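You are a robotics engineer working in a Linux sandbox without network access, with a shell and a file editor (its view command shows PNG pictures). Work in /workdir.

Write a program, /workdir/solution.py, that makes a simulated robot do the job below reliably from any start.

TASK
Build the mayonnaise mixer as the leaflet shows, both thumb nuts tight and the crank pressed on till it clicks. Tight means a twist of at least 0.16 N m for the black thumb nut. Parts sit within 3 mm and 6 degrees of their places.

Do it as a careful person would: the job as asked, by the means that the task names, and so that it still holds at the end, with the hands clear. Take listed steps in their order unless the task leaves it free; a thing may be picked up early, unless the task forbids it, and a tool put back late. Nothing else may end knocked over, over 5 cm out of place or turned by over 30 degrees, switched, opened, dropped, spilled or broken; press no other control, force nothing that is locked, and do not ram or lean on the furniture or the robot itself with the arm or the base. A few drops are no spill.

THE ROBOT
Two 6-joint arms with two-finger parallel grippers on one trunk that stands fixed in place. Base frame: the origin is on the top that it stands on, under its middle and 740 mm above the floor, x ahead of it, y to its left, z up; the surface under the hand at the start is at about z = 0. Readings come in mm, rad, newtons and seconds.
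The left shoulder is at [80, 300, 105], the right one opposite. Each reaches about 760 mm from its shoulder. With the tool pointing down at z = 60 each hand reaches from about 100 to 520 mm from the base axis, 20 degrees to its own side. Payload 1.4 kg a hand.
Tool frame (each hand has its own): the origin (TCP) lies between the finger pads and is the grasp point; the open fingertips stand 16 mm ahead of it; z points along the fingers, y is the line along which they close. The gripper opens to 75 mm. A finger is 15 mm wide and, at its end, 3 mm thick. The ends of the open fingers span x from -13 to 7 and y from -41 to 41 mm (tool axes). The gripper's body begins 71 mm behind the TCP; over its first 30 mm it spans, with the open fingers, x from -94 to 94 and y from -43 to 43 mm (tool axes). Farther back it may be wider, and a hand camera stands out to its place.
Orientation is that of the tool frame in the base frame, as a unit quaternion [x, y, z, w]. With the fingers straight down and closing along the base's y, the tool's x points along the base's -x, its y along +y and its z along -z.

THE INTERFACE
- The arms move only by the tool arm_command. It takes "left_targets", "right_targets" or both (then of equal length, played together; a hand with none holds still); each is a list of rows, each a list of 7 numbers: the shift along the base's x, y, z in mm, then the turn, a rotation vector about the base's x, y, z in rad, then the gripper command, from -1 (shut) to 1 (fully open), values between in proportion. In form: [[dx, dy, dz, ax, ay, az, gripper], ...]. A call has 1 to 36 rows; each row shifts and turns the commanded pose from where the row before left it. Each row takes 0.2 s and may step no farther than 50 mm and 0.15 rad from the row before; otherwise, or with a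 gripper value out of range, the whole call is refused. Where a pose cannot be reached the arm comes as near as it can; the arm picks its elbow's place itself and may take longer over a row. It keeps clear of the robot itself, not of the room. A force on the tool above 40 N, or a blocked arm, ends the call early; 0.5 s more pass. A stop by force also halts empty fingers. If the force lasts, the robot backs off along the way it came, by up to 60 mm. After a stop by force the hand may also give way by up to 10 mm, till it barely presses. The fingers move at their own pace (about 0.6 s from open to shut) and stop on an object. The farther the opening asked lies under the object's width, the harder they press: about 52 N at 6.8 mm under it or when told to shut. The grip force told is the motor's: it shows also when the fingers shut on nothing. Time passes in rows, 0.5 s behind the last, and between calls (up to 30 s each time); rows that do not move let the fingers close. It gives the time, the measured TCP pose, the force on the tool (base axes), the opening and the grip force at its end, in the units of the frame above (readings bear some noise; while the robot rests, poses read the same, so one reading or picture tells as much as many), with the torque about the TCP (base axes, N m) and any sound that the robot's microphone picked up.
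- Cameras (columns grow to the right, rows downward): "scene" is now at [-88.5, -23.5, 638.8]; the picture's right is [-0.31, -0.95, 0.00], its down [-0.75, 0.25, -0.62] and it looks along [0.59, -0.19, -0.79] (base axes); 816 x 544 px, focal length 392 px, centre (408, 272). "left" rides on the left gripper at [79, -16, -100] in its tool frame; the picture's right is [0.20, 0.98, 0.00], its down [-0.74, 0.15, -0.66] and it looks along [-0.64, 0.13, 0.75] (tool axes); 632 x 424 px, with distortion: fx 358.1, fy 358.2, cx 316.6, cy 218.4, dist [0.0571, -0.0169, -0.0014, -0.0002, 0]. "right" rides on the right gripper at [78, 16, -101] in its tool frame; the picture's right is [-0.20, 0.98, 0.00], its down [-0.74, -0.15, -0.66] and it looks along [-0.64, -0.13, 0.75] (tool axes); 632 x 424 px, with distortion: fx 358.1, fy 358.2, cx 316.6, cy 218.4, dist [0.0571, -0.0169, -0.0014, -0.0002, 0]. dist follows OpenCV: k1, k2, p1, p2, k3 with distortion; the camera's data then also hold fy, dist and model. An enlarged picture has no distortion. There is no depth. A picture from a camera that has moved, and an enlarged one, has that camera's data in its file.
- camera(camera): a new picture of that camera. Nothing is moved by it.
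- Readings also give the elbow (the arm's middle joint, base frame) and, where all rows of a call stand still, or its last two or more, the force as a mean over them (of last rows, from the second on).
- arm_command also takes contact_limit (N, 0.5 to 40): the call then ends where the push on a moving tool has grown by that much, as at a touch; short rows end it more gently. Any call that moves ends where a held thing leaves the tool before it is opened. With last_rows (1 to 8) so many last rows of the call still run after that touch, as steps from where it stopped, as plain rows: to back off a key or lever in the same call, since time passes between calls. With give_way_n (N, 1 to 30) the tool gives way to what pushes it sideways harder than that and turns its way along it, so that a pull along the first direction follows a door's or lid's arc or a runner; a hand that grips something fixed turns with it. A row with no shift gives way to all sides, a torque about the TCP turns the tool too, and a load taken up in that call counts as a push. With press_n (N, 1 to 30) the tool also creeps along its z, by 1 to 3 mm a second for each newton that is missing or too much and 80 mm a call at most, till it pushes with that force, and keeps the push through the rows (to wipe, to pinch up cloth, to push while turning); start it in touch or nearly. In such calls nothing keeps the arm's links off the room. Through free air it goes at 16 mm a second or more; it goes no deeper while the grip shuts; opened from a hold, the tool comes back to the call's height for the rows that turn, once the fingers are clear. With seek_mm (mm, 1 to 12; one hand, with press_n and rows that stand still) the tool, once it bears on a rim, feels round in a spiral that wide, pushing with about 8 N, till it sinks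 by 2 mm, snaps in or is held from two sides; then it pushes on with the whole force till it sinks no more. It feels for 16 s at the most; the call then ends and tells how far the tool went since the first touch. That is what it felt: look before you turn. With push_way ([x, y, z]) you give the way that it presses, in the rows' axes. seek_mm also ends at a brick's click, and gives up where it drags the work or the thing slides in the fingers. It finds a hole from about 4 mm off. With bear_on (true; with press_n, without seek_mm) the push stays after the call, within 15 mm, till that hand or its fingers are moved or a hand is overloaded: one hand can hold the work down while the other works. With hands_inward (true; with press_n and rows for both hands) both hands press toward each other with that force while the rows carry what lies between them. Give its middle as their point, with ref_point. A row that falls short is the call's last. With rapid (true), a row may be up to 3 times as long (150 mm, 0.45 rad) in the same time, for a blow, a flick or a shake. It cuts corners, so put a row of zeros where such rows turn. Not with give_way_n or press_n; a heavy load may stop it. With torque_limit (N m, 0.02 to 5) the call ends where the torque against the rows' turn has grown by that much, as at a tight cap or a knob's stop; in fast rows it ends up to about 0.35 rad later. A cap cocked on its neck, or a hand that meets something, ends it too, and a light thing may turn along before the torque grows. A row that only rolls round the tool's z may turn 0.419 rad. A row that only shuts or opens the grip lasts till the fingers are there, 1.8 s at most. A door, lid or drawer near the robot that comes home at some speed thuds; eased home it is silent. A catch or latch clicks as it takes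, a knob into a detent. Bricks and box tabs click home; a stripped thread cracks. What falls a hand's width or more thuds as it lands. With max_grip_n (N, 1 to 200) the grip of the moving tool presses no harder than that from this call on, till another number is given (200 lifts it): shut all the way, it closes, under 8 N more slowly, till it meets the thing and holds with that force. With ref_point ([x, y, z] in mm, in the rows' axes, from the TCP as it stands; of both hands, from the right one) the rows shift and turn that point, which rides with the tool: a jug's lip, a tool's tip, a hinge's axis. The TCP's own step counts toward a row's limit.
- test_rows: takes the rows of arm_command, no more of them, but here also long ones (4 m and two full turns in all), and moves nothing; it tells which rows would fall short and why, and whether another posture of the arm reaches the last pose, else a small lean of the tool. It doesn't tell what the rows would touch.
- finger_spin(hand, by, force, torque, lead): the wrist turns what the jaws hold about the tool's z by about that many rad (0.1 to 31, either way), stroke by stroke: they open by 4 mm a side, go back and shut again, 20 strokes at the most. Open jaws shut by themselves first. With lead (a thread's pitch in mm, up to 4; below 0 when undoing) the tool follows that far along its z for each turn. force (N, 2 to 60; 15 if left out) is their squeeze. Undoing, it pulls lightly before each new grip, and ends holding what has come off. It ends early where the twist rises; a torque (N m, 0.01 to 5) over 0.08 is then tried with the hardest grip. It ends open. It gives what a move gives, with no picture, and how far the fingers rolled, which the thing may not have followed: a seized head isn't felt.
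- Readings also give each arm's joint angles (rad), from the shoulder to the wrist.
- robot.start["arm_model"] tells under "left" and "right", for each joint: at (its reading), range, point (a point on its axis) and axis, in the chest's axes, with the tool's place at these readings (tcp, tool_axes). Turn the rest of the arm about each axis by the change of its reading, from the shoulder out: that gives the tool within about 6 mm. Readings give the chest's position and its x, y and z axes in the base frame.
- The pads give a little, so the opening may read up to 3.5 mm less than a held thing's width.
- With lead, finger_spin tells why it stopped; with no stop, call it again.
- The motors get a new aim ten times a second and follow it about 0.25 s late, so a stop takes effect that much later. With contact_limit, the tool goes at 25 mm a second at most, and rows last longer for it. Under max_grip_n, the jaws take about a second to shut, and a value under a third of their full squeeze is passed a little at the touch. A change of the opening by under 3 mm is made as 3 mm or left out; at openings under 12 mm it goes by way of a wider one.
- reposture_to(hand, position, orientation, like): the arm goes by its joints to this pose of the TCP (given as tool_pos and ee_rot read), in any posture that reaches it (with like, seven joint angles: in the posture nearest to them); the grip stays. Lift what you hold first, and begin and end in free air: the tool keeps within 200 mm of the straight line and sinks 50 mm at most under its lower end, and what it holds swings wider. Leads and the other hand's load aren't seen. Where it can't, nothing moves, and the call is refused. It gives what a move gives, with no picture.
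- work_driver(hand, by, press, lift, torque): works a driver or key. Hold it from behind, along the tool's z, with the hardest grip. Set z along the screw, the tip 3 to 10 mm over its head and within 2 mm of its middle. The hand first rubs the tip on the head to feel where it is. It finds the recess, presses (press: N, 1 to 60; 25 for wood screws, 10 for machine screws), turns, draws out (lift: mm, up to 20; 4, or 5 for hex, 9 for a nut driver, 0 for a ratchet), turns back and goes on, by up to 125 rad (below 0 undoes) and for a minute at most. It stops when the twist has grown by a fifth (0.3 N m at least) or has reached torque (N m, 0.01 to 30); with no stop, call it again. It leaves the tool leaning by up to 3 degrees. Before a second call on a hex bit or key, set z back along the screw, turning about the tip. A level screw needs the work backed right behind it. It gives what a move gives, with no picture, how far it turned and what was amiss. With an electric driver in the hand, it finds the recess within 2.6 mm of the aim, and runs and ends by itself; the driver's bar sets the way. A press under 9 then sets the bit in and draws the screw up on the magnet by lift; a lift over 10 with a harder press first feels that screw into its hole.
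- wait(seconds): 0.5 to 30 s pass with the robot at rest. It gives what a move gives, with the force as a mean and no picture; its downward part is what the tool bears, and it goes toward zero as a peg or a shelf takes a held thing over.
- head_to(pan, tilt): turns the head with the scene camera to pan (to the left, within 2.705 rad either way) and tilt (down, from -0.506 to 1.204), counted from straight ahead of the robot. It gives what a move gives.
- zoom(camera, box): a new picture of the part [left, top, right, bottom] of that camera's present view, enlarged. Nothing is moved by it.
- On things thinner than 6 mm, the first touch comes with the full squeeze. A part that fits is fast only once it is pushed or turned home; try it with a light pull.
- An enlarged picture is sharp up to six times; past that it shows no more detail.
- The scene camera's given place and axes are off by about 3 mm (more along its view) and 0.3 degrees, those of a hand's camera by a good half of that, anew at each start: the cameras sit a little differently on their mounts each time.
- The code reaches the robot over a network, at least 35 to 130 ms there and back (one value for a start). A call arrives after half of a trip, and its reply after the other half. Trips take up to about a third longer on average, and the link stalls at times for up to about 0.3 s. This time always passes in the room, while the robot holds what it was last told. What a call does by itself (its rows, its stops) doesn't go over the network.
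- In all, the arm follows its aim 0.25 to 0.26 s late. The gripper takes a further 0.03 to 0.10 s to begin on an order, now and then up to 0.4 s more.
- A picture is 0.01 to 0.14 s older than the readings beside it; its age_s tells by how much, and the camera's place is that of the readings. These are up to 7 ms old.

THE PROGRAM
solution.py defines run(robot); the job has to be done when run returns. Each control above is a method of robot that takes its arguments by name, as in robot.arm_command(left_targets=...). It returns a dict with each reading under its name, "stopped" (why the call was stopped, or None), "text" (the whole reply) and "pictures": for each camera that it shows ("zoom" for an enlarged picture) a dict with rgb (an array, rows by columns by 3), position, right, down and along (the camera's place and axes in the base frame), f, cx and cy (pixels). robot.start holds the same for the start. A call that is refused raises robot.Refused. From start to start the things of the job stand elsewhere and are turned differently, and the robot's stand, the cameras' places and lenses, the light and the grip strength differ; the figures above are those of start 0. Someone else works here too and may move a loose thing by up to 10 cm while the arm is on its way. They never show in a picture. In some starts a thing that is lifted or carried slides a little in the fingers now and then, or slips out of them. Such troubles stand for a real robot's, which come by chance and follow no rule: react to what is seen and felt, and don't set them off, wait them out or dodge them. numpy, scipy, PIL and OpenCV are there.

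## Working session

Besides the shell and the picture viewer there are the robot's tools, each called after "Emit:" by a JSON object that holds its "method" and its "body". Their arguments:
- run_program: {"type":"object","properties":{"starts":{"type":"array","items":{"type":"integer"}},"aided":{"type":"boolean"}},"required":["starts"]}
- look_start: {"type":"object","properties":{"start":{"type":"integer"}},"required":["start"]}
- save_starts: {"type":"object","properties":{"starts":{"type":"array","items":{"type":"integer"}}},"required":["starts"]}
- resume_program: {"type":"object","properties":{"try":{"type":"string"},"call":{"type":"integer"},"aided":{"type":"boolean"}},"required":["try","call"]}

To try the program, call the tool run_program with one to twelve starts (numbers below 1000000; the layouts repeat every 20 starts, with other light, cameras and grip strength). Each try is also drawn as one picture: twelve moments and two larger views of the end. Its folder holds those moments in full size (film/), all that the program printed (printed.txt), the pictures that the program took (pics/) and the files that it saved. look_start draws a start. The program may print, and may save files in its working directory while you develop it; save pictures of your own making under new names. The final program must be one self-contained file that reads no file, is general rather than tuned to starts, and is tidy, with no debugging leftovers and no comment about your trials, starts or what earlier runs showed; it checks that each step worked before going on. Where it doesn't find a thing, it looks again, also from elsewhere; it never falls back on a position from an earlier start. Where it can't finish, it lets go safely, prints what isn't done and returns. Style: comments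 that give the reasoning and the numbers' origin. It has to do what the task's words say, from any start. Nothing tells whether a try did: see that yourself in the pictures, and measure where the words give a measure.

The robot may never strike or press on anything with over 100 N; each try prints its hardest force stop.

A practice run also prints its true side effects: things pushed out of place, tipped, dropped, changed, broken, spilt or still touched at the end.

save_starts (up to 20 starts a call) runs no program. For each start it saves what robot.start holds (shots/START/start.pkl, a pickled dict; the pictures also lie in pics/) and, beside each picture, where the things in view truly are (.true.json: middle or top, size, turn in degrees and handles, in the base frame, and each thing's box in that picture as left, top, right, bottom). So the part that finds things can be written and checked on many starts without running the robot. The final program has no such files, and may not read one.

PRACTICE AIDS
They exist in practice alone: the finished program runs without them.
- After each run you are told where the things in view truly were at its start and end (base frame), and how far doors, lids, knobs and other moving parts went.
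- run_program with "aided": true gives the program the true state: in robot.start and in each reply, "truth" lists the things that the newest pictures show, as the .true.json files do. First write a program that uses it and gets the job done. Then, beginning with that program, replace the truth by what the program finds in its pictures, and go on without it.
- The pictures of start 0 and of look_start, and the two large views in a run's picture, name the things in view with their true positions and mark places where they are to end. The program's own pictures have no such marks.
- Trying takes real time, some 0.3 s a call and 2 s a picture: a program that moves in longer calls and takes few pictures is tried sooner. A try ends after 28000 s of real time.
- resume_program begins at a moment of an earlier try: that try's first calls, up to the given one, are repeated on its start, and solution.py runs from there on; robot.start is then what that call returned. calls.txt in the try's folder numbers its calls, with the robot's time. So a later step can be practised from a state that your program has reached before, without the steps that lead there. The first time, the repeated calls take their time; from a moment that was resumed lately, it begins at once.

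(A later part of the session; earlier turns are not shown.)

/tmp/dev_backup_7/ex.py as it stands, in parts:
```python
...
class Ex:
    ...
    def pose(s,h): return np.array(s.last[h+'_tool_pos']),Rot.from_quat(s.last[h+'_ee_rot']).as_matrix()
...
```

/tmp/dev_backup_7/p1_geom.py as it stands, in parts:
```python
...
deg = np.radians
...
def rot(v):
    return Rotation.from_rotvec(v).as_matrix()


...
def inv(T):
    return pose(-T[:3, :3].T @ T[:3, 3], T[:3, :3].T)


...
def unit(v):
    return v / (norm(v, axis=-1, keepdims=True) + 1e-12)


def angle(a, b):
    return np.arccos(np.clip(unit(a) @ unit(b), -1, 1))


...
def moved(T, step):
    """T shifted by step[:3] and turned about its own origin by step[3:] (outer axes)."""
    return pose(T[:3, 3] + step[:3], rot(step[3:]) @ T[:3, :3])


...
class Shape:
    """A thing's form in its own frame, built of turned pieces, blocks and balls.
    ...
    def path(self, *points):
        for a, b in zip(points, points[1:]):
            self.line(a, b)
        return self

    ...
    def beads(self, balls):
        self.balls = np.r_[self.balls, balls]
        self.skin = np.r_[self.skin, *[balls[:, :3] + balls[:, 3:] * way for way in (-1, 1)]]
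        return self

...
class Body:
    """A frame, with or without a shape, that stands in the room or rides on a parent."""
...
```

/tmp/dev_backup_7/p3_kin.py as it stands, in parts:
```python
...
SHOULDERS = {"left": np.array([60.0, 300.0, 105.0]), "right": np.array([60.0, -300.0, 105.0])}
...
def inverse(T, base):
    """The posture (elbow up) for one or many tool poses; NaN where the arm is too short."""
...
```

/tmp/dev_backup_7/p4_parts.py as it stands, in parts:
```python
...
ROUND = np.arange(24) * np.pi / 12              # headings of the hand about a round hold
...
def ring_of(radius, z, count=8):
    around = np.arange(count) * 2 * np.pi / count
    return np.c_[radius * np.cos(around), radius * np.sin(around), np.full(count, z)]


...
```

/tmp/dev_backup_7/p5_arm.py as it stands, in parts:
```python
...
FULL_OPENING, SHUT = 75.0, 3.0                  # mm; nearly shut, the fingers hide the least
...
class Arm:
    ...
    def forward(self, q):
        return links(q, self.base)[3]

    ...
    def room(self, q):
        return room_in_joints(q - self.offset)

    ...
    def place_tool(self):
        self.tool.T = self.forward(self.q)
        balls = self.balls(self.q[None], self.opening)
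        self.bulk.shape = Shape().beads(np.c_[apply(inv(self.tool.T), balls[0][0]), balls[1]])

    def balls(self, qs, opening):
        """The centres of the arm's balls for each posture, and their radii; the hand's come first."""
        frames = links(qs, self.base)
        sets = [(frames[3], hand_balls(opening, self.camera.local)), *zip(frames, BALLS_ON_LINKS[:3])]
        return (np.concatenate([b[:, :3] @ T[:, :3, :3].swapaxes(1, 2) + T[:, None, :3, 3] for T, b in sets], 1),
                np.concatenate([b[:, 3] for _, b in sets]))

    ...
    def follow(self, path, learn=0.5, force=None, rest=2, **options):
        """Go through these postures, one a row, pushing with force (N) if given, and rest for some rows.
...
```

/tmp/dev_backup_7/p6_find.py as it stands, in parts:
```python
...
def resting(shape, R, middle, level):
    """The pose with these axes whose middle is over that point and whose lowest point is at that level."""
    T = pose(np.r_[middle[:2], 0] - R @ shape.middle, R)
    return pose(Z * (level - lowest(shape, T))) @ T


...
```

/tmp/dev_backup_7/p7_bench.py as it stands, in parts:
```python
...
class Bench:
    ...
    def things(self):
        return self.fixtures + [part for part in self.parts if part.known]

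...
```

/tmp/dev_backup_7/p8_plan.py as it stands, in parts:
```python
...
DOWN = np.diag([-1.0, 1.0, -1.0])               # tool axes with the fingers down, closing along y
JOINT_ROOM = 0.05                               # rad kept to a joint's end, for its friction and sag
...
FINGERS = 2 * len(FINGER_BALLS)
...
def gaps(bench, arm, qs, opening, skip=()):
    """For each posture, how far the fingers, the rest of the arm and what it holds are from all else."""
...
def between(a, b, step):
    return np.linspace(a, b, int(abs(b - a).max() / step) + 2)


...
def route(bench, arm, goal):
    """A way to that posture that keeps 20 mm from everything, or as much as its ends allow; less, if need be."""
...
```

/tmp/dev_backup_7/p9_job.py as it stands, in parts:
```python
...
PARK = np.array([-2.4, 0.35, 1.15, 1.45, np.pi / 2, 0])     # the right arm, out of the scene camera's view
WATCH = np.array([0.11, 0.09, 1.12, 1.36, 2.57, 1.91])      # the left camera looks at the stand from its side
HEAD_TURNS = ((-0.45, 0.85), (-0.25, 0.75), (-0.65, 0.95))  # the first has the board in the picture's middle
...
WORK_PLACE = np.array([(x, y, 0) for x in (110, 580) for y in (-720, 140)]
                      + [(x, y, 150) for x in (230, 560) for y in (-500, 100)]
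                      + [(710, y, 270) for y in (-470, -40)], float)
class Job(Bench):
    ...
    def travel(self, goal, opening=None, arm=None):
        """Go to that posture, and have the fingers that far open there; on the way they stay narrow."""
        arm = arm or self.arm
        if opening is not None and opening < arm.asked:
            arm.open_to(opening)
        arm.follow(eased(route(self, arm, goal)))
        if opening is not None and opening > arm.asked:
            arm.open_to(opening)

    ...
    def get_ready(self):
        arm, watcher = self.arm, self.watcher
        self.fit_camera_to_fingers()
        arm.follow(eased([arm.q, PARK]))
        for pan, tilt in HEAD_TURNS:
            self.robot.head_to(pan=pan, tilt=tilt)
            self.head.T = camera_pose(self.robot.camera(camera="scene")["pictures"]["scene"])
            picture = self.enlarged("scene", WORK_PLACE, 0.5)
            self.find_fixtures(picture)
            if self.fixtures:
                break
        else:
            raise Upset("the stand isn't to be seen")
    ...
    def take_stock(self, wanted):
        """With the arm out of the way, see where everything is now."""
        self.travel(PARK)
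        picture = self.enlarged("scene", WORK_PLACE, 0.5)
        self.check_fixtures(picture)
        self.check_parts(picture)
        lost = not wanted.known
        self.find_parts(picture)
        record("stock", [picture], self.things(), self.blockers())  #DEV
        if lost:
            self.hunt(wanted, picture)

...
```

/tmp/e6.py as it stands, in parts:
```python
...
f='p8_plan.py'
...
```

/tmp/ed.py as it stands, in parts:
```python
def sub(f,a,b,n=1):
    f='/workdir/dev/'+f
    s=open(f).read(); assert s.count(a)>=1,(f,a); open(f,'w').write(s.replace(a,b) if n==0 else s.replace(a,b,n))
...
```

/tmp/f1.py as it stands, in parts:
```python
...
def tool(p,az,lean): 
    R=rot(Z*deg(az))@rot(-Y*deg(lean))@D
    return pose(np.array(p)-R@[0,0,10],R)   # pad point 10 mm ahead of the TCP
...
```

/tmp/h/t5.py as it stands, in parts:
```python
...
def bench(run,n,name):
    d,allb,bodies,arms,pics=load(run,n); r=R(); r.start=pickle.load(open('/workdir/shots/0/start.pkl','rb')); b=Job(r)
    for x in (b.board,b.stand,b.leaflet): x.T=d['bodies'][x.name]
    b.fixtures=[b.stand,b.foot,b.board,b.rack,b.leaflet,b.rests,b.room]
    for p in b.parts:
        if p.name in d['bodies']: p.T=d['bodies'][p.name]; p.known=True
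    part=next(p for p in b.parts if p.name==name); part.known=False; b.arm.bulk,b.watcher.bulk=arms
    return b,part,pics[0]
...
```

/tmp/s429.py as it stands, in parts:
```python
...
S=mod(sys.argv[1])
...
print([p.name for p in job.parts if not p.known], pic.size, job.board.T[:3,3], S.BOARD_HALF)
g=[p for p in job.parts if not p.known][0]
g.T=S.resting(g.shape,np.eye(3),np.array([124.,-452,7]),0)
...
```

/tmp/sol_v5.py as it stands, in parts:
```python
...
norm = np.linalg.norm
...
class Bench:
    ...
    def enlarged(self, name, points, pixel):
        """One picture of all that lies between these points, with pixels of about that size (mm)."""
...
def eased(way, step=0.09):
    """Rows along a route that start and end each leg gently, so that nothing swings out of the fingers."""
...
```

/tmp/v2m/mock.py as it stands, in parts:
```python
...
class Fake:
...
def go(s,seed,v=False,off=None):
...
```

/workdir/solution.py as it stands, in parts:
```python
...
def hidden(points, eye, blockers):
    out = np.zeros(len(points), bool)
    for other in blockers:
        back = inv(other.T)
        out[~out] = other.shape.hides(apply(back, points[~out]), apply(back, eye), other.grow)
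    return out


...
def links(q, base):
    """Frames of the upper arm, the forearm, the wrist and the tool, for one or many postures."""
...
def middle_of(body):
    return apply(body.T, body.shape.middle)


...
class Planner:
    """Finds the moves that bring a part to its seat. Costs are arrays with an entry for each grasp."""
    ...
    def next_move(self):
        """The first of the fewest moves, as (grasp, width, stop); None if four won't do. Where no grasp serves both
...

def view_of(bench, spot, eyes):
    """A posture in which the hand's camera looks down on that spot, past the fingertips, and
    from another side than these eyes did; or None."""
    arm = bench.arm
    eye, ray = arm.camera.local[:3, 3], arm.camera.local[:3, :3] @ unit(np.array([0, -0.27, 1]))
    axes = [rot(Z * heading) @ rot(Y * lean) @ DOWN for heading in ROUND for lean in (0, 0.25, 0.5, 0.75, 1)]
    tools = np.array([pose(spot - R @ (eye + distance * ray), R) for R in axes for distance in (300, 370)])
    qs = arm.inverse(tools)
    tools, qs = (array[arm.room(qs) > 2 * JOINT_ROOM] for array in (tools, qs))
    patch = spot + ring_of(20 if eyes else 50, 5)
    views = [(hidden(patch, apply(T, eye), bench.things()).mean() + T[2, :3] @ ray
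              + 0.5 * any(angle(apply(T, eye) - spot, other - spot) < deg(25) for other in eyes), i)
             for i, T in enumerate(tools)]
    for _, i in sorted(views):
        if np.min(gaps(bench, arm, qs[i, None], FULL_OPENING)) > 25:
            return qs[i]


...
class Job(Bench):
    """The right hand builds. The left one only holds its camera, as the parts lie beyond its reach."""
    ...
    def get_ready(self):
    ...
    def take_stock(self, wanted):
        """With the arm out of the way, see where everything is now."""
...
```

```bash
cd /workdir; cat > /tmp/park2.py <<'EOF'
exec(open('/tmp/s429.py').read().split("g=[p for p")[0])
import itertools
np.set_printoptions(suppress=True,precision=2,linewidth=170)
xs,ys=np.arange(140,30,-15),np.arange(-240,-700,-15)
P=np.array([(x,y,8.) for x in xs for y in ys])
for q in ([-2.4,.7,.8,1.45,np.pi/2,0],[-2.4,.8,.7,1.45,np.pi/2,0],[-2.4,.9,.65,1.45,np.pi/2,0]):
    job.arm.read=np.array(q); job.arm.place_tool()
    h=S.hidden(P,job.head.T[:3,3],[job.arm.bulk]).reshape(len(xs),-1)
    c,rr=job.arm.balls(np.array(q)[None],75)
    print(q,'tool',job.arm.tool.T[:3,3].round(),'extent',(c[0]-rr[:,None]).min(0).round())
    for x,row in zip(xs,h): print('%4d'%x,''.join('#' if v else '.' for v in row))
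job.arm.read=S.PARK; job.arm.place_tool()
src=open(sys.argv[1]).read(); i=src.index('def view_of'); j=src.index('\n\n\n',i); f=src[i:j]
for name,g in (('far',f.replace('(300, 370)','(300, 370, 450)')),('neg',f.replace('(0, 0.25, 0.5, 0.75, 1)','(-0.5, -0.25, 0, 0.25, 0.5, 0.75, 1)')),('both',f.replace('(300, 370)','(300, 370, 450)').replace('(0, 0.25, 0.5, 0.75, 1)','(-0.5, -0.25, 0, 0.25, 0.5, 0.75, 1)'))):
    exec(g,S.__dict__); print(name)
    for s in [(183,-421,12),(183,-251,12),(124,-452,7),(150,-380,7),(100,-500,7),(170,-300,7),(182,-81,12)]:
        s=np.array(s,float); q=S.view_of(job,s,[])
        if q is None: print('  ',s,None); continue
        T=job.arm.forward(q); eye=(T@job.arm.camera.local)[:3,3]
        q2=S.view_of(job,s,[eye,job.head.T[:3,3]])
        print('  ',s,q.round(2),'eye',eye.round(),'wrist r %.0f'%np.hypot(*(S.links(q,job.arm.base)[2][:2,3]-job.arm.base[:2])),'second eye',(job.arm.forward(q2)@job.arm.camera.local)[:3,3].round())
EOF
OMP_NUM_THREADS=1 python /tmp/park2.py solution.py; rm -rf __pycache__; sed -n 1,72p dev/p5_arm.py;  sed -n 92,160p dev/p5_arm.py
```

```text
12
['right small gear'] [1908 1748] [ 3.32657993e+02 -2.51038369e+02 -4.16446173e-04] [160.5 340.5]
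[-2.4, 0.7, 0.8, 1.45, 1.5707963267948966, 0] tool [-259. -592.  140.] extent [-356. -688.  123.]
 140 ...............................
 125 ...............................
 110 ...............................
  95 ..............#####............
  80 ............########.##........
  65 ...........###############.....
  50 ...........####################
  35 ..........#####################
[-2.4, 0.8, 0.7, 1.45, 1.5707963267948966, 0] tool [-273. -605.  122.] extent [-371. -701.  105.]
 140 ...............................
 125 ...............................
 110 ...............................
  95 ...............................
  80 .............#######...........
  65 ............########..#........
  50 ...........###############.....
  35 ...........################....
[-2.4, 0.9, 0.65, 1.45, 1.5707963267948966, 0] tool [-280. -611.   90.] extent [-380. -710.   73.]
 140 ...............................
 125 ...............................
 110 ...............................
  95 ...............................
  80 ..............####.............
  65 ............########...........
  50 ...........###########.........
  35 ...........##############......
far
   [ 183. -421.   12.] None
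   [ 183. -251.   12.] None
   [ 124. -452.    7.] None
   [ 150. -380.    7.] None
   [ 100. -500.    7.] None
   [ 170. -300.    7.] None
   [182. -81.  12.] [ 2.07 -0.97  2.46  1.39  2.28 -1.96] eye [ 137. -163.  297.] wrist r 61 second eye [ 137. -163.  297.]
neg
   [ 183. -421.   12.] None
   [ 183. -251.   12.] None
   [ 124. -452.    7.] None
   [ 150. -380.    7.] None
   [ 100. -500.    7.] None
   [ 170. -300.    7.] None
   [182. -81.  12.] [ 2.07 -0.97  2.46  1.39  2.28 -1.96] eye [ 137. -163.  297.] wrist r 61 second eye [  -8. -234.  187.]
both
   [ 183. -421.   12.] None
   [ 183. -251.   12.] None
   [ 124. -452.    7.] None
   [ 150. -380.    7.] None
   [ 100. -500.    7.] None
   [ 170. -300.    7.] None
   [182. -81.  12.] [ 2.07 -0.97  2.46  1.39  2.28 -1.96] eye [ 137. -163.  297.] wrist r 61 second eye [  -8. -234.  187.]
from p4_parts import *  #DEV
from devlog import trace, record, checkpoint  #DEV


# ------------------------------------------------------------------ driving an arm

# A moving joint trails its aim by about this much (rad); it is added to the aim beforehand.
FRICTION = np.array([0.007, 0.020, 0.019, 0.022, 0.017, 0.013])
# The shoulder rubs the more the more it bears: its lag grows by this much of the upper arm's lean.
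LOADED = np.array([0, 0.015, 0, 0, 0, 0])
MOST_LAG = 0.07                                 # more than this isn't friction or sag, but something in the way
# N mm for each rad that a joint is held off its aim.
STIFFNESS = np.array([80, 80, 80, 10, 10, 10]) * 1000.0
FINEST = 0.002                                  # rad; a joint can't be set more finely
FULL_OPENING, SHUT = 75.0, 3.0                  # mm; nearly shut, the fingers hide the least
PLAY = loose(1.5, 0.5)                          # what the gears' play and the links' bending leave unsure


class Upset(Exception):
    """A step didn't go as planned; the message says how."""


class Arm:
    """One arm. Postures are those that it truly has: the readings plus an offset, which its
    camera measures whenever it sees known things."""

    def __init__(self, robot, side):
        self.robot, self.side, self.base = robot, side, SHOULDERS[side]
        self.offset = np.zeros(6)
        self.lags = np.array([-FRICTION, FRICTION])     # aim less reading, going down and going up
        # The lasting part of the readings' error, as six joint offsets and a shift of the base; how unsure it is.
        self.error, self.unsure = np.zeros(9), np.diag(np.r_[deg([1, 1, 1, 4, 4, 4]), 20, 20, 20] ** 2)
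        self.tool = Body(side + " hand")
        self.bulk = Body(side + " arm", parent=self.tool, grow=1.0)
        self.held, self.grip, self.asked, self.clicked = None, 0, FULL_OPENING, False
        read = pose(robot.start[side + "_tool_pos"], Rotation.from_quat(robot.start[side + "_ee_rot"]).as_matrix())
        self.camera = Body(side + " camera", T=inv(read) @ camera_pose(robot.start["pictures"][side]), parent=self.tool)
        self.nominal = self.camera.local  #DEV
        self.take(robot.start)
        self.aim = self.read.copy()
        self.weigh_in(self.tool.T, loose(6, 90))        # the fingertips are some millimetres off, their axes far more

    def forward(self, q):
        return links(q, self.base)[3]

    def inverse(self, T):
        return inverse(T, self.base)

    @property
    def q(self):
        return self.read + self.offset

    def room(self, q):
        return room_in_joints(q - self.offset)

    def posture(self, T):
        """The posture for that tool pose. Where a joint would be at its end, the TCP still gets
        there, and the hand is turned by up to 7 degrees instead."""
        q = self.inverse(T)
        low, high = LOWEST + 0.03 + self.offset, HIGHEST - 0.03 + self.offset
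        stuck, weights = np.zeros(6, bool), np.array([1, 1, 1, 10, 10, 10])
        for _ in range(4):
            stuck |= (q < low) | (q > high)
            if stuck.any() and np.isfinite(q).all():
                q = q.clip(low, high)
                miss = weights * step_to(self.forward(q), T)
                q[~stuck] += np.linalg.lstsq(weights[:, None] * jacobian(q)[:, ~stuck], miss, rcond=None)[0]
        if not np.isfinite(q).all() or norm(step_to(self.forward(q), T) * weights) > 1.3:
            raise Upset(f"the {self.side} arm can't get there")
        return q

    def take(self, reply):

    def slopes(self):
        return np.c_[jacobian(self.q), np.eye(6, 3)]

    def expected(self):
        """Where the tool is by the readings and their lasting error."""
        return self.forward(self.read + self.error[:6])

    def doubt(self):
        """How unsure that is."""
        return self.slopes() @ self.unsure @ self.slopes().T + PLAY

    def weigh_in(self, T, doubt):
        """A Kalman filter's step: the tool was seen at T."""
        H = self.slopes()
        gain = self.unsure @ H.T @ np.linalg.inv(H @ self.unsure @ H.T + doubt)
        self.error = self.error + gain @ step_to(self.expected(), T)
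        self.unsure = self.unsure - gain @ H @ self.unsure
        self.base = SHOULDERS[self.side] + self.error[6:]

    def learn_offset(self):
        """Take the tool's pose, as a picture has just shown it, for true."""
        self.weigh_in(self.tool.T, PLAY)
        self.offset = self.inverse(self.tool.T) - self.read
        self.place_tool()

    def send(self, aims, opening=None, **options):
        """Aim the joints at these angles, one set a row."""
        self.asked = self.asked if opening is None else min(opening, FULL_OPENING)
        # Rows that ask for more than a joint has would shift the robot's count of its aim.
        aims = [self.aim, *np.clip(aims, LOWEST + 0.01, HIGHEST - 0.01)]
        rows = []
        for a, b in zip(aims, aims[1:]):
            for n in itertools.count(1):
                poses = self.forward(np.linspace(a, b, n + 1))
                steps = np.array([step_to(A, B) for A, B in zip(poses, poses[1:])])
                if (norm(steps.reshape(-1, 2, 3), axis=2) < [49, 0.148]).all():     # a row may be 50 mm and 0.15 rad
                    break
            rows += [[*step, 2 * self.asked / FULL_OPENING - 1] for step in steps]
        for i in range(0, len(rows), 36):
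            self.take(self.robot.arm_command(**{self.side + "_targets": np.array(rows[i:i + 36]).tolist()}, **options))
            trace(self, rows[i:i + 36], aims[-1], options)  #DEV
            if self.reply["stopped"]:
                self.aim = self.read.copy()
                if "torque_limit" in options:   # such a stop is asked for
                    return
                raise Upset(f"the {self.side} arm was stopped: {self.reply['stopped']}")
            if "out of reach" in self.reply["text"]:
                self.aim_here()
                raise Upset(f"the {self.side} arm fell short")
        self.aim = aims[-1]

    def aim_here(self):
        """Rows are steps from the robot's own aim. Where that has strayed from ours, the one order
        that names a pose outright brings the two together again."""
        here, reply = self.read, self.reply
        self.take(self.robot.reposture_to(hand=self.side, position=reply[self.side + "_tool_pos"],
                                          orientation=reply[self.side + "_ee_rot"],
                                          like=reply[self.side + "_joint angles"]))
        print('      aim_here', (self.read - here).round(3), self.reply['stopped'])  #DEV
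        self.aim = self.read.copy() if self.reply["stopped"] else here

    def open_to(self, opening, **options):
        self.send([self.aim], opening, **options)

    def follow(self, path, learn=0.5, force=None, rest=2, **options):
        """Go through these postures, one a row, pushing with force (N) if given, and rest for some rows.
        Friction and sag change with posture and load, so the share learn of each joint's miss at the
        end is allowed for from now on; it has to be naught when the hand touches anything."""
```

```bash
cd /tmp; cat > e3.py <<'EOF'
from ed import *
between('p8_plan.py', "def view_of(bench, spot, eyes):", None, '''def view_of(bench, spot, eyes):
    """A posture in which the hand's camera looks down on that spot, past the fingertips, and
    from another side than these eyes did; or None."""
    arm, eye = bench.arm, bench.arm.camera.local[:3, 3]
    axes = [rot(Z * heading) @ rot(Y * lean) @ DOWN for heading in ROUND for lean in (0, 0.25, 0.5, 0.75, 1)]
    patch = spot + ring_of(20 if eyes else 50, 5)
    # The hand can't face a spot that is near its arm's base, but it can have it at the picture's side.
    for sights in ([(0, -0.27, 1)], [(-0.45, 0, 1), (0.45, 0, 1)]):
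        rays = unit(np.array(sights)) @ arm.camera.local[:3, :3].T
        tools = np.array([pose(spot - R @ (eye + distance * ray), R)
                          for R in axes for distance in (300, 370) for ray in rays])
        qs = arm.inverse(tools)
        tools, qs = (array[arm.room(qs) > 2 * JOINT_ROOM] for array in (tools, qs))
        views = [(hidden(patch, at, bench.things()).mean() + unit(spot - at)[2]
                  + 0.5 * any(angle(at - spot, other - spot) < deg(25) for other in eyes), i)
                 for i, at in enumerate(apply(T, eye) for T in tools)]
        for _, i in sorted(views):
            if np.min(gaps(bench, arm, qs[i, None], FULL_OPENING)) > 25:
                return qs[i]
''')
EOF
tail -3 /workdir/dev/p8_plan.py; python e3.py; cd /workdir; python dev/build.py /tmp/sol_v6.py; cat > /tmp/park3.py <<'EOF'
exec(open('/tmp/s429.py').read().split("g=[p for p")[0])
import itertools
np.set_printoptions(suppress=True,precision=2,linewidth=170)
for s in [(183,-591,12),(183,-421,12),(183,-251,12),(124,-452,7),(150,-380,7),(100,-500,7),(170,-300,7),(150,-300,7),(182,-81,12),(333,-421,12)]:
    s=np.array(s,float); q=S.view_of(job,s,[])
    if q is None: print('  ',s,None); continue
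    T=job.arm.forward(q); eye=(T@job.arm.camera.local)[:3,3]
    q2=S.view_of(job,s,[eye,job.head.T[:3,3]])
    c,rr=job.arm.balls(q[None],3); bulk=S.Body('',S.Shape().beads(np.c_[c[0],rr]),grow=1.0)
    t=time.time(); way=S.route(job,job.arm,q)
    print('  ',s,q.round(2),'eye',eye.round(),'wrist r %.0f'%np.hypot(*(S.links(q,job.arm.base)[2][:2,3]-job.arm.base[:2])),'self-hidden %.2f'%S.hidden(s+S.ring_of(40,0),eye,[bulk]).mean(),'second eye',(job.arm.forward(q2)@job.arm.camera.local)[:3,3].round(),'legs',len(way),'%.1fs'%(time.time()-t))
EOF
OMP_NUM_THREADS=1 python /tmp/park3.py /tmp/sol_v6.py; rm -rf __pycache__
```

```text
    for _, i in sorted(views):
        if np.min(gaps(bench, arm, qs[i, None], FULL_OPENING)) > 25:
            return qs[i]
unused: []
undefined: set()
2534 lines; over 120: []
['print(f"The {nut.name} took a twist of {twist:.2f} N m.")', 'print(f"{part.name}: {upset}")', 'print(f"On leaving: {upset}")', 'print(f"Stopping: {upset}")', 'print(f"Not built in: {\', \'.join(left)}." if left else "The mixer is built.")']
12
['right small gear'] [1908 1748] [ 3.32657993e+02 -2.51038369e+02 -4.16446173e-04] [160.5 340.5]
   [ 183. -591.   12.] [-0.67 -0.13  1.87  1.32  2.06 -1.74] eye [ 168. -564.  310.] wrist r 244 self-hidden 0.00 second eye [  24. -576.  266.] legs 2 0.0s
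   [ 183. -421.   12.] [ 0.15 -0.25  1.88  1.42  2.32 -1.72] eye [ 286. -402.  367.] wrist r 209 self-hidden 0.00 second eye [ 188. -535.  289.] legs 2 0.0s
   [ 183. -251.   12.] [ 1.6  -0.47  2.28  1.36  2.32 -1.53] eye [ 190. -167.  300.] wrist r 149 self-hidden 0.00 second eye [ 326. -178.  265.] legs 4 0.1s
   [ 124. -452.    7.] [ 0.01 -0.53  2.07  1.37  2.29 -1.91] eye [ 227. -433.  362.] wrist r 147 self-hidden 0.00 second eye [ 166. -587.  349.] legs 2 0.0s
   [ 150. -380.    7.] [-0.04 -0.31  1.86  1.43  2.05 -1.91] eye [ 275. -446.  349.] wrist r 195 self-hidden 0.00 second eye [  46. -501.  261.] legs 2 0.0s
   [ 100. -500.    7.] [-0.63 -0.08  1.76  1.37  2.32 -1.72] eye [ 186. -559.  362.] wrist r 256 self-hidden 0.00 second eye [  47. -601.  284.] legs 2 0.0s
   [ 170. -300.    7.] [-1.64 -0.24  2.31  1.37  0.87  1.13] eye [ 182. -459.  261.] wrist r 179 self-hidden 0.00 second eye [  38. -473.  213.] legs 2 0.0s
   [ 150. -300.    7.] [ 1.29 -0.72  2.31  1.39  2.05 -1.89] eye [ 228. -216.  284.] wrist r 105 self-hidden 0.00 second eye [ 240. -432.  261.] legs 4 0.2s
   [182. -81.  12.] [ 2.07 -0.97  2.46  1.39  2.28 -1.96] eye [ 137. -163.  297.] wrist r 61 self-hidden 0.12 second eye [ 137. -163.  297.] legs 3 0.0s
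   [ 333. -421.   12.] [-0.96 -0.09  1.83  1.35  1.07  1.67] eye [ 332. -452.  310.] wrist r 253 self-hidden 0.12 second eye [ 188. -487.  266.] legs 2 0.0s
```

```bash
cd /tmp; cat > e4.py <<'EOF'
from ed import *
sub('p9_job.py', "WATCH = np.array(", "LEANING = PARK + [0, 0.45, -0.45, 0, 0, 0]                  # so it also bares the table between its base and the board\nWATCH = np.array(")
sub('p9_job.py', '''        arm = arm or self.arm
        if opening is not None and opening < arm.asked:
''', '''        arm = arm or self.arm
        if norm(arm.q - LEANING) < 0.4:         # it straightens up before it swings past the wall
            arm.follow(eased([arm.q, PARK]))
        if opening is not None and opening < arm.asked:
''')
sub('p9_job.py', "arm.follow(eased([arm.q, PARK]))\n        for pan, tilt", "arm.follow(eased([arm.q, PARK, LEANING]))\n        for pan, tilt")
sub('p9_job.py', '''        self.travel(PARK)
        picture = self.enlarged("scene", WORK_PLACE, 0.5)
''', '''        self.travel(PARK)
        self.arm.follow(eased([self.arm.q, LEANING]))
        picture = self.enlarged("scene", WORK_PLACE, 0.5)
''')
EOF
python e4.py; cd /workdir; python dev/build.py /tmp/sol_v6.py; diff /tmp/sol_v5.py /tmp/sol_v6.py; cat /tmp/mock.py; sed -n 156,190p dev/p5_arm.py
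```

```text
unused: []
undefined: set()
2538 lines; over 120: []
['print(f"The {nut.name} took a twist of {twist:.2f} N m.")', 'print(f"{part.name}: {upset}")', 'print(f"On leaving: {upset}")', 'print(f"Stopping: {upset}")', 'print(f"Not built in: {\', \'.join(left)}." if left else "The mixer is built.")']
2029,2030c2029
<     arm = bench.arm
<     eye, ray = arm.camera.local[:3, 3], arm.camera.local[:3, :3] @ unit(np.array([0, -0.27, 1]))
---
>     arm, eye = bench.arm, bench.arm.camera.local[:3, 3]
2032,2034d2030
<     tools = np.array([pose(spot - R @ (eye + distance * ray), R) for R in axes for distance in (300, 370)])
<     qs = arm.inverse(tools)
<     tools, qs = (array[arm.room(qs) > 2 * JOINT_ROOM] for array in (tools, qs))
2036,2041c2032,2044
<     views = [(hidden(patch, apply(T, eye), bench.things()).mean() + T[2, :3] @ ray
<               + 0.5 * any(angle(apply(T, eye) - spot, other - spot) < deg(25) for other in eyes), i)
<              for i, T in enumerate(tools)]
<     for _, i in sorted(views):
<         if np.min(gaps(bench, arm, qs[i, None], FULL_OPENING)) > 25:
<             return qs[i]
---
>     # The hand can't face a spot that is near its arm's base, but it can have it at the picture's side.
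>     for sights in ([(0, -0.27, 1)], [(-0.45, 0, 1), (0.45, 0, 1)]):
>         rays = unit(np.array(sights)) @ arm.camera.local[:3, :3].T
>         tools = np.array([pose(spot - R @ (eye + distance * ray), R)
>                           for R in axes for distance in (300, 370) for ray in rays])
>         qs = arm.inverse(tools)
>         tools, qs = (array[arm.room(qs) > 2 * JOINT_ROOM] for array in (tools, qs))
>         views = [(hidden(patch, at, bench.things()).mean() + unit(spot - at)[2]
>                   + 0.5 * any(angle(at - spot, other - spot) < deg(25) for other in eyes), i)
>                  for i, at in enumerate(apply(T, eye) for T in tools)]
>         for _, i in sorted(views):
>             if np.min(gaps(bench, arm, qs[i, None], FULL_OPENING)) > 25:
>                 return qs[i]
2046a2050
> LEANING = PARK + [0, 0.45, -0.45, 0, 0, 0]                  # so it also bares the table between its base and the board
2068a2073,2074
>         if norm(arm.q - LEANING) < 0.4:         # it straightens up before it swings past the wall
>             arm.follow(eased([arm.q, PARK]))
2112c2118
<         arm.follow(eased([arm.q, PARK]))
---
>         arm.follow(eased([arm.q, PARK, LEANING]))
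2148a2155
>         self.arm.follow(eased([self.arm.q, LEANING]))
"""kinematic mock: mock.py 'range(20)' seed [v]"""
import sys,io,contextlib,traceback; sys.path.insert(0,'/tmp')
from tplan import *
import p9_job, p5_arm, p7_bench
from p9_job import *
p9_job.checkpoint=lambda *a:None; p5_arm.trace=lambda *a:None
np.set_printoptions(linewidth=200,suppress=True,precision=2)
class Fake:
    class Refused(Exception): pass
    def __init__(s,start): s.start=start; s.r={k:v for k,v in start.items() if k!='pictures'}; s.t=0; s.n=0; s.worst={}; s.width=0
    def arm_command(s,right_targets,**o):
        job=s.job; arm=job.arm; s.n+=1; qs=[]
        for row in right_targets:
            assert norm(row[:3])<=50 and norm(row[3:6])<=.15 and -1<=row[6]<=1,row
            s.cmd=moved(s.cmd,np.array(row[:6])); q=inverse(s.cmd,SHOULDERS['right']); assert np.isfinite(q).all(); qs.append(q)
        s.t+=.2*len(right_targets)+.6
        op=(row[6]+1)*37.5
        if op<1: op=s.width-.7
        if o.get('push'): pass
        skip=[job.current] if job.current else []
        g=np.array(gaps(job,arm,np.array(qs)+arm.offset,max(op,arm.opening),skip))[:2].min(1)
        where=[f.name for f in traceback.extract_stack() if f.filename.endswith('p9_job.py')][2:4]
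        if g.min()<-.5 and 'lower' not in where: key=(job.current.name if job.current else '',*where); s.worst[key]=np.minimum(s.worst.get(key,99),g).round(1)
        r=dict(s.r); r['right_joint angles']=np.insert(q,2,0); r['right_opening']=op; r['stopped']=None; r['time_s']=s.t; r['right_ft_force']=[0,0,0]
        down=job.current and job.current.height<.1 and op<30
        r['right_torque']=[0,0,.4 if down else 0]
        if 'torque_limit' in o and down: r['stopped']='torque'
        return r
    def reposture_to(s,**k): return s.arm_command([[0,0,0,0,0,0,2*s.job.arm.asked/75-1]])
class MJob(Job):
    current=None
    def seen(s,b,unseen=0): return 1
    def look(s,subjects=(),point=None,guess=None):
        s.robot.pics+=1+2*(point is not None); rng=s.rng
        s.arm.offset=s.off0+deg(rng.normal(0,[.1,.1,.1,.4,.3,.3])); s.arm.place_tool()
        for p in subjects:
            if p is s.arm.held and not getattr(p,'shook',0): p.T=moved(p.T,np.r_[rng.normal(0,.7,3),deg(rng.normal(0,1,3))]); p.shook=1
            if guess and p in guess: p.T=guess[p]
    def take(s,part,grasp,width): s.robot.width=width; part.shook=0; s.moves+=1; super().take(part,grasp,width)
    def set_down(s,part,stop):
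        super().set_down(part,stop); part.T=moved(part.T,np.r_[s.rng.normal(0,2,2),0,0,0,deg(s.rng.normal(0,3))])
    def press_home(s,c): c.fast=True; s.arm.follow(s.arm.line(up(-c.height)@s.arm.tool.T))
    def see_let_go(s,p): p.T=s.over_seat(p,6*(p.kind is KINDS['nut']))[0]@turn(-X*0); p.T=p.place@up(p.height)@turn(Z*rotvec(inv(p.place)@p.T)[2]); s.robot.pics+=3
    def take_stock(s,w): s.travel(PARK)
    def build_in(s,p):
        s.current=p; s.moves=0; t=time.time()
        try: super().build_in(p)
        except Upset as e: s.log.append(f'!{p.name}: {e} ({[f.name for f in traceback.extract_tb(e.__traceback__)][2:5]})'); raise
        if s.moves>1: s.log.append(f'{p.name} x{s.moves}')
        if time.time()-t>20: s.log.append(f'[{p.name} {time.time()-t:.0f}s]')
def go(s,seed,v=False,off=None):
    w=world(s); r=Fake(w.robot.start); job=MJob(r); r.job=job; r.pics=0; job.rng=rng=np.random.default_rng(seed*100+s); job.log=[]
    for a,b in ((job.board,w.board),(job.stand,w.stand),(job.leaflet,w.leaflet)): a.T=b.T
    job.fixtures=[job.stand,job.foot,job.board,job.rack,job.leaflet,job.rests,job.room]
    for a,b in zip(job.parts,w.parts):
        a.T,a.known=b.T,b.known
    for p in job.parts:
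        if not p.known: p.T=pose((500,-560,12)); p.known=True
    job.off0=job.arm.offset=deg(rng.uniform(-1,1,6)*[.7,.7,.7,5,5,5]) if off is None else deg(np.array(off))
    job.arm.lags[:]=0; job.arm.place_tool(); r.cmd=links(job.arm.read,SHOULDERS['right'])[3]
    job.watcher.read=WATCH; job.watcher.opening=3; job.watcher.place_tool()
    t=time.time()
    with contextlib.redirect_stdout(sys.stdout if v else io.StringIO()):
        try: job.travel(PARK); job.build(); job.withdraw()
        except Upset as e: job.log.append(str(e))
        except Exception: job.log.append(traceback.format_exc())
    print(s,np.degrees(job.off0[3:]).round(1),'OK' if all(p.done for p in job.parts) else 'FAILED',f'sim {r.t:.0f} calls {r.n} pics {r.pics} cpu {time.time()-t:.0f}','; '.join(job.log),{k:list(map(float,g)) for k,g in r.worst.items()},flush=True)
if __name__=='__main__':
    for s in eval(sys.argv[1]): go(s,int(sys.argv[2]),'v' in sys.argv[3:],eval(sys.argv[3]) if sys.argv[3:] and sys.argv[3]!='v' else None)

    def follow(self, path, learn=0.5, force=None, rest=2, **options):
        """Go through these postures, one a row, pushing with force (N) if given, and rest for some rows.
        Friction and sag change with posture and load, so the share learn of each joint's miss at the
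        end is allowed for from now on; it has to be naught when the hand touches anything."""
        at, aim, aims, way = self.read, self.aim, [], np.zeros(6)
        push = 0 if force is None else jacobian(self.q)[:3].T @ force / STIFFNESS
        for want in np.asarray(path) - self.offset:
            moves = abs(want - at) > FINEST     # else the joint keeps its aim
            way = np.where(moves, np.sign(want - at), way)
            lag = np.where(way > 0, self.lags[1], self.lags[0]) + way * LOADED * want[1]
            aim = np.where(moves, want + lag, aim)
            at = np.where(moves, want, at)
            aims.append(aim + push)
        self.send(aims + aims[-1:] * rest, **options)
        way[self.aim != aims[-1]] = 0           # a joint at its end tells nothing
        self.lags += learn * np.array([way < 0, way > 0]) * (at - self.read).clip(-0.03, 0.03)
        self.lags = self.lags.clip(-MOST_LAG, MOST_LAG)

    def line(self, goal, pace=6.0):
        """The postures on the straight way to that tool pose, pace mm (or 0.6 times as many degrees) apart."""
        step = step_to(self.tool.T, goal)
        n = int(max(norm(step[:3]), 100 * norm(step[3:])) / pace) + 1
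        return [self.posture(moved(self.tool.T, step * (i + 1) / n)) for i in range(n)]

    def lift(self, height):
        """Raise the hand straight up. A new load makes it sag, so it is aimed higher by what is missing."""
        goal = aim = up(height) @ self.tool.T
        for _ in range(3):
            self.follow(self.line(aim, 4), learn=0)
            missing = goal[2, 3] - self.tool.T[2, 3]
            if missing < 2.5:
                return
            aim = up(min(missing, 12)) @ aim
        if missing > 6:
```

```bash
cd /workdir; cp /tmp/sol_v6.py solution.py; cat >> solution.py <<'EOF'


def run(robot):
    global LEANING
    LEANING = PARK + 0.001
    job = Job(robot)
    job.get_ready()
    gear = next(p for p in job.parts if p.name == "right small gear")
    print("known after survey", gear.known)
    gear.known = False
    job.find_parts = lambda picture: None
    job.take_stock(gear)
    print("known after hunt", gear.known, middle_of(gear).round(1))
    print("plan", Planner(job, gear, 1).next_move() is not None)
    job.travel(PARK)
    raise SystemExit("test only")
EOF
```

```text
(no output)
```

Emit:
{"method": "run_program", "body": {"starts": [429], "aided": true}}

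```text
start 429: the program crashed; ended at 360 s after 106 calls; force stops 0; side effects: none; picture: runs/039_start429/film.png
truly, at the start (base frame, mm): mixer jar middle [426.0, 17.0, 65.0], turned -178.0 degrees; mixer bridge middle [449.0, -245.0, 26.0], turned -90.0 degrees; wire beater middle [352.0, -98.0, 76.0], turned 11.0 degrees; wire beater middle [276.0, -13.0, 76.0], turned 168.0 degrees; small gear middle [202.0, -473.0, 19.0], turned 102.0 degrees; large gear middle [300.0, -440.0, 41.0], turned -90.0 degrees; gear strap middle [375.0, -245.0, 23.0], turned -90.0 degrees; oil funnel middle [454.0, -394.0, 49.0], turned 174.0 degrees; drip pin middle [450.0, -480.0, 50.0], turned -90.0 degrees; black thumb nut middle [236.0, -555.0, 20.0], turned -126.0 degrees; black thumb nut middle [379.0, -551.0, 20.0], turned 162.0 degrees; mixer crank middle [382.0, -476.0, 23.0], turned 37.0 degrees; red napkin middle [431.0, 226.0, 18.0], its own corners [[449.0, 219.0, 8.0], [483.0, 145.0, 10.0], [409.0, 111.0, 1.0], [329.0, 328.0, 1.0]], 33% lying open; yellow t-shirt middle [291.0, -732.0, 32.0], its own corners (two of the hem, then the upper outer ends) [[295.0, -811.0, 1.0], [287.0, -739.0, 1.0], [389.0, -683.0, 1.0], [214.0, -787.0, 1.0]], the middle of its top edge [313.0, -648.0, 5.0], 21% lying open; blue peg tin middle [220.0, 290.0, 15.0], turned -90.0 degrees; clothes peg middle [210.0, 195.0, 6.0], turned -90.0 degrees
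truly, at the end (base frame, mm): mixer jar middle [426.0, 17.0, 65.0], turned -178.0 degrees; mixer bridge middle [449.0, -245.0, 26.0], turned -90.0 degrees; wire beater middle [352.0, -98.0, 76.0], turned 11.0 degrees; small gear middle [124.0, -452.0, 7.0], turned -134.0 degrees; wire beater middle [276.0, -13.0, 76.0], turned 168.0 degrees; small gear middle [202.0, -473.0, 19.0], turned 102.0 degrees; large gear middle [300.0, -440.0, 41.0], turned -90.0 degrees; gear strap middle [375.0, -245.0, 23.0], turned -90.0 degrees; oil funnel middle [454.0, -394.0, 49.0], turned 174.0 degrees; drip pin middle [450.0, -480.0, 50.0], turned -90.0 degrees; black thumb nut middle [236.0, -555.0, 20.0], turned -126.0 degrees; black thumb nut middle [379.0, -551.0, 20.0], turned 162.0 degrees; mixer crank middle [382.0, -476.0, 23.0], turned 37.0 degrees; red napkin middle [431.0, 226.0, 18.0], its own corners [[449.0, 219.0, 8.0], [483.0, 145.0, 10.0], [409.0, 111.0, 1.0], [329.0, 328.0, 1.0]], 33% lying open; blue peg tin middle [220.0, 290.0, 15.0], turned -90.0 degrees; clothes peg middle [210.0, 195.0, 6.0], turned -90.0 degrees
known after survey False
known after hunt True [ 122.6 -448.7    8.1]
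plan True
test only
```

```bash
cd /workdir; cp /tmp/sol_v6.py solution.py
```

```text
(no output)
```

```bash
cd /workdir; cat /tmp/tplan.py | head -40; cat > /tmp/near.py <<'EOF'
import sys; sys.path.insert(0,'/tmp')
import mock
from mock import *
ow=mock.world
def case(name,xy):
    def world(s):
        w=ow(s); p=next(p for p in w.parts if p.name==name)
        for o in w.parts:
            if not o.known: o.T=resting(o.shape,np.eye(3),np.array([124.,-452,0]),0); o.known=True
        p.T=resting(p.shape,np.eye(3),np.r_[xy,0.],0)
        for o in w.parts:
            if o is not p and norm(middle_of(o)[:2]-xy)<45: o.T=resting(o.shape,np.eye(3),np.array([130.,-600 if xy[1]>-540 else -440,0]),0)
        return w
    mock.world=world
    o=io.StringIO()
    with contextlib.redirect_stdout(o): go(9,1)
    print(name,xy,o.getvalue()[:330].strip(),flush=True)
for name,xy in [('right small gear',(140,-385)),('right small gear',(100,-470)),('right small gear',(110,-560)),('right small gear',(148,-340)),('right thumb nut',(150,-400)),('right thumb nut',(120,-520))]:
    case(name,np.array(xy))
EOF
OMP_NUM_THREADS=1 timeout 560 python /tmp/near.py
```

```text
import sys; sys.path.insert(0,'/workdir/dev')
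from dbg import *
from p8_plan import *
import time,json,glob
class R: pass
NAMES={'mixer jar':'jar','wire beater':'beater','oil funnel':'funnel','drip pin':'pin','gear strap':'strap','black thumb nut':'nut','mixer bridge':'bridge','small gear':'small gear','large gear':'large gear','mixer crank':'crank'}
def world(s):
    r=R(); r.start=pickle.load(open(f'shots/{s}/start.pkl','rb')); b=Bench(r); dx=-50*(s==9)
    b.board.T=pose((385+dx,-255,0)); b.stand.T=pose((305+dx,-255,12),rot(-Z*np.pi/2)); b.leaflet.T=pose((562+dx,-255,4),rot(Y*.509))
    b.fixtures=[b.stand,b.foot,b.board,b.rack,b.leaflet,b.rests,b.room]
    T={}
    for f in glob.glob(f'shots/{s}/pics/*.true.json'):
        for t in json.load(open(f))['things']:
            if t['name'] in NAMES: T[(t['name'],tuple(t['centre']))]=t
    for t in T.values():
        k=KINDS[NAMES[t['name']]]; p=[p for p in b.parts if p.kind is k and not p.known][0]; c=np.array(t['centre'])
        Rr=rot(Z*deg(t['yaw']))@rot(X*deg(t['tilt']))
        if p.name=='crank': Rr=rot(Z*deg(t['yaw']))@rot(X*deg(89))
        if k.leans and t['tilt']>3: Rr=rot(Z*(-np.pi/2 if c[1]>-590 else 0))@rot(X*deg(t['tilt']))
        if k is KINDS['beater'] and t['tilt']>3: Rr=rot(Z*deg(137))@rot(X*deg(88))
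        lev=0 if (k.leans and t['tilt']>3) else (12 if t['tilt']>3 else t['foot_top_z'][0])
        p.T=resting(p.shape,Rr,c,lev); p.known=True
    b.watcher.read=np.array([.3,.3,1,1,1.57,0]); b.watcher.place_tool()
    return b
def seats(p): return p.goals()
def desc(T): z=T[:3,2]; return f"az{np.degrees(np.arctan2(z[1],z[0])):.0f} tilt{np.degrees(angle(z,-Z)):.0f}"
if __name__=='__main__':
  for s in eval(sys.argv[1]):
    b=world(s); out=[]; t0=time.time()
    for p in b.parts:
        t=time.time(); r=choose_grasp(b,p,seats(p),p.kind.guides[0]+6) if p.known else None
        if len(sys.argv)>2: print(p.name,None if r is None else (round(r[0],2),r[2],'part',desc(r[1]),'pick',desc(p.T@r[1]),'place',desc(r[3]@r[1]),b.arm.inverse(r[3]@r[1]).round(2)),round(time.time()-t,1))
        out.append('--'+p.name if r is None else f'{r[0]:.1f}')
        p.T=p.bearer.T@p.seat; p.known=True
    print(s,' '.join(out),round(time.time()-t0))
right small gear [ 140 -385] 9 [-1.7  1.  -3.1] OK sim 1156 calls 592 pics 276 cpu 77 right small gear x2; crank x3; [crank 56s] {}
right small gear [ 100 -470] 9 [-1.7  1.  -3.1] OK sim 1115 calls 578 pics 270 cpu 70 crank x3; [crank 56s] {('right small gear', 'build_in', 'put_in'): [-16.4, 14.1]}
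right small gear [ 110 -560] 9 [-1.7  1.  -3.1] OK sim 1114 calls 577 pics 270 cpu 70 crank x3; [crank 56s] {}
right small gear [ 148 -340] 9 [-1.7  1.  -3.1] OK sim 1153 calls 591 pics 276 cpu 70 right small gear x2; crank x3; [crank 52s] {}
right thumb nut [ 150 -400] 9 [-1.7  1.  -3.1] OK sim 1109 calls 573 pics 270 cpu 77 crank x3; [crank 63s] {}
right thumb nut [ 120 -520] 9 [-1.7  1.  -3.1] OK sim 1111 calls 574 pics 270 cpu 76 crank x3; [crank 61s] {}
```

```bash
cd /workdir; cat > /tmp/near2.py <<'EOF'
src=open('/tmp/near.py').read().split("for name,xy in")[0]
exec(src)
oa=Fake.arm_command
def ac(s,right_targets,**o):
    n=dict(s.worst); r=oa(s,right_targets,**o); job=s.job; arm=job.arm
    q=np.delete(r['right_joint angles'],2)+arm.offset
    if any(k not in n or (n[k]!=v).any() for k,v in s.worst.items()):
        c,rr=arm.balls(q[None],max(arm.opening,r['right_opening']))
        near=[(b.name,round(float((b.shape.distance(apply(inv(b.T),c[0]))-rr)[:FINGERS].min()),1)) for b in job.things()]
        print([f.name for f in traceback.extract_stack() if f.filename.endswith('p9_job.py')][2:],arm.forward(q)[:3,3].round(),s.worst,[x for x in near if x[1]<8],file=sys.stderr)
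    if job.current and job.current.name=='large gear': raise KeyboardInterrupt
    return r
Fake.arm_command=ac
try: case('right small gear',np.array((100,-470)))
except KeyboardInterrupt: pass
EOF
OMP_NUM_THREADS=1 timeout 300 python /tmp/near2.py 2>&1 | cut -c1-300 | head -20
```

```text
['build_in', 'put_in', 'pick_up', 'take', 'travel'] [ 111. -452.   69.] {('right small gear', 'build_in', 'put_in'): array([-16.4,  14.1])} []
```

```bash
cd /workdir; cat > /tmp/near3.py <<'EOF'
src=open('/tmp/near.py').read().split("for name,xy in")[0]
exec(src)
oa=Fake.arm_command
def ac(s,right_targets,**o):
    n=dict(s.worst); cmd=s.cmd.copy(); r=oa(s,right_targets,**o); job=s.job; arm=job.arm
    if any(k not in n or (n[k]!=v).any() for k,v in s.worst.items()):
        print('from',arm.q.round(2),file=sys.stderr)
        for row in right_targets:
            cmd=moved(cmd,np.array(row[:6])); q=inverse(cmd,SHOULDERS['right'])+arm.offset
            c,rr=arm.balls(q[None],arm.opening)
            near=[(b.name,round(float((b.shape.distance(apply(inv(b.T),c[0]))-rr)[:FINGERS].min()),1)) for b in job.things()]
            print(q.round(2),arm.forward(q)[:3,3].round(),np.ravel(gaps(job,arm,q[None],arm.opening)).round(),[x for x in near if x[1]<8],file=sys.stderr)
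        raise KeyboardInterrupt
    return r
Fake.arm_command=ac
try: case('right small gear',np.array((100,-470)))
except KeyboardInterrupt: pass
EOF
OMP_NUM_THREADS=1 timeout 300 python /tmp/near3.py 2>&1 | cut -c1-200 | head -50
```

```text
from [ 0.38 -0.41  1.83  1.34  1.52 -0.14]
[ 0.37 -0.42  1.83  1.34  1.52 -0.13] [ 242. -227.  205.] [ 22.  41. 100.] []
[ 0.34 -0.45  1.82  1.35  1.55 -0.11] [ 242. -238.  212.] [ 28.  41. 100.] []
[ 0.28 -0.49  1.82  1.36  1.59 -0.08] [ 239. -255.  221.] [ 56.  41. 100.] []
[ 0.24 -0.53  1.81  1.37  1.62 -0.05] [ 237. -266.  228.] [ 52.  41. 100.] []
[ 0.21 -0.56  1.81  1.37  1.64 -0.03] [ 234. -277.  234.] [ 68.  41. 100.] []
[ 0.17 -0.59  1.8   1.38  1.67 -0.  ] [ 229. -289.  240.] [ 87.  42. 100.] []
[ 0.13 -0.63  1.79  1.39  1.7   0.02] [ 224. -300.  247.] [ 87.  42. 100.] []
[ 0.08 -0.66  1.79  1.4   1.73  0.05] [ 217. -312.  253.] [ 87.  43. 100.] []
[ 0.04 -0.7   1.78  1.41  1.77  0.08] [ 209. -323.  260.] [ 87.  43. 100.] []
[ 0.   -0.73  1.78  1.41  1.8   0.1 ] [ 201. -333.  266.] [ 87.  44. 100.] []
[-0.04 -0.77  1.77  1.42  1.83  0.13] [ 192. -342.  271.] [ 87.  45. 100.] []
[-0.08 -0.8   1.76  1.43  1.85  0.15] [ 183. -349.  276.] [ 87.  45. 100.] []
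[-0.11 -0.83  1.76  1.43  1.88  0.17] [ 174. -356.  280.] [ 87.  45. 100.] []
[-0.17 -0.88  1.75  1.44  1.92  0.21] [ 158. -365.  287.] [ 87.  45. 100.] []
[-0.2  -0.91  1.75  1.45  1.95  0.23] [ 148. -371.  291.] [ 87.  45. 100.] []
[ 2.93 -0.64  1.78  2.84  1.22 -2.9 ] [ 133. -364.  286.] [-16.  20. 100.] []
[ 2.92 -0.63  1.79  2.84  1.22 -2.9 ] [ 131. -364.  287.] [-16.  20. 100.] []
[-0.25 -0.92  1.77  1.44  1.95  0.26] [ 145. -374.  287.] [ 87.  45. 100.] []
[-0.28 -0.91  1.8   1.42  1.95  0.29] [ 149. -378.  280.] [ 87.  45. 100.] []
[-0.33 -0.89  1.84  1.4   1.95  0.33] [ 155. -383.  270.] [ 87.  45. 100.] []
[-0.4  -0.86  1.88  1.37  1.94  0.38] [ 159. -391.  256.] [ 87.  45. 100.] []
[-0.47 -0.84  1.94  1.34  1.94  0.43] [ 163. -400.  240.] [ 87.  45. 100.] []
[-0.55 -0.81  2.    1.3   1.93  0.49] [ 165. -410.  221.] [ 87.  45. 100.] []
[-0.63 -0.77  2.06  1.26  1.93  0.55] [ 164. -421.  200.] [ 87.  45. 100.] []
[-0.71 -0.74  2.13  1.23  1.92  0.62] [ 160. -431.  179.] [ 87.  45. 100.] []
[-0.8  -0.71  2.19  1.19  1.91  0.68] [ 154. -439.  157.] [ 87.  45. 100.] []
[-0.88 -0.68  2.25  1.15  1.91  0.74] [ 146. -446.  136.] [ 77.  35. 100.] []
[-0.95 -0.65  2.31  1.12  1.9   0.79] [ 137. -450.  117.] [ 67.  28. 100.] []
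[-1.01 -0.62  2.36  1.09  1.9   0.84] [ 129. -452.  100.] [ 59.  21. 100.] []
[-1.06 -0.6   2.4   1.07  1.9   0.88] [ 121. -453.   87.] [ 52.  16. 100.] []
[-1.1  -0.59  2.42  1.05  1.89  0.9 ] [ 116. -452.   77.] [ 48.  15. 100.] []
[-1.12 -0.58  2.44  1.04  1.89  0.92] [ 112. -452.   71.] [ 45.  14. 100.] []
[-1.13 -0.58  2.45  1.04  1.89  0.93] [ 111. -452.   69.] [ 44.  14. 100.] []
[-1.13 -0.58  2.45  1.04  1.89  0.93] [ 111. -452.   69.] [ 44.  14. 100.] []
[-1.13 -0.58  2.45  1.04  1.89  0.93] [ 111. -452.   69.] [ 44.  14. 100.] []
```

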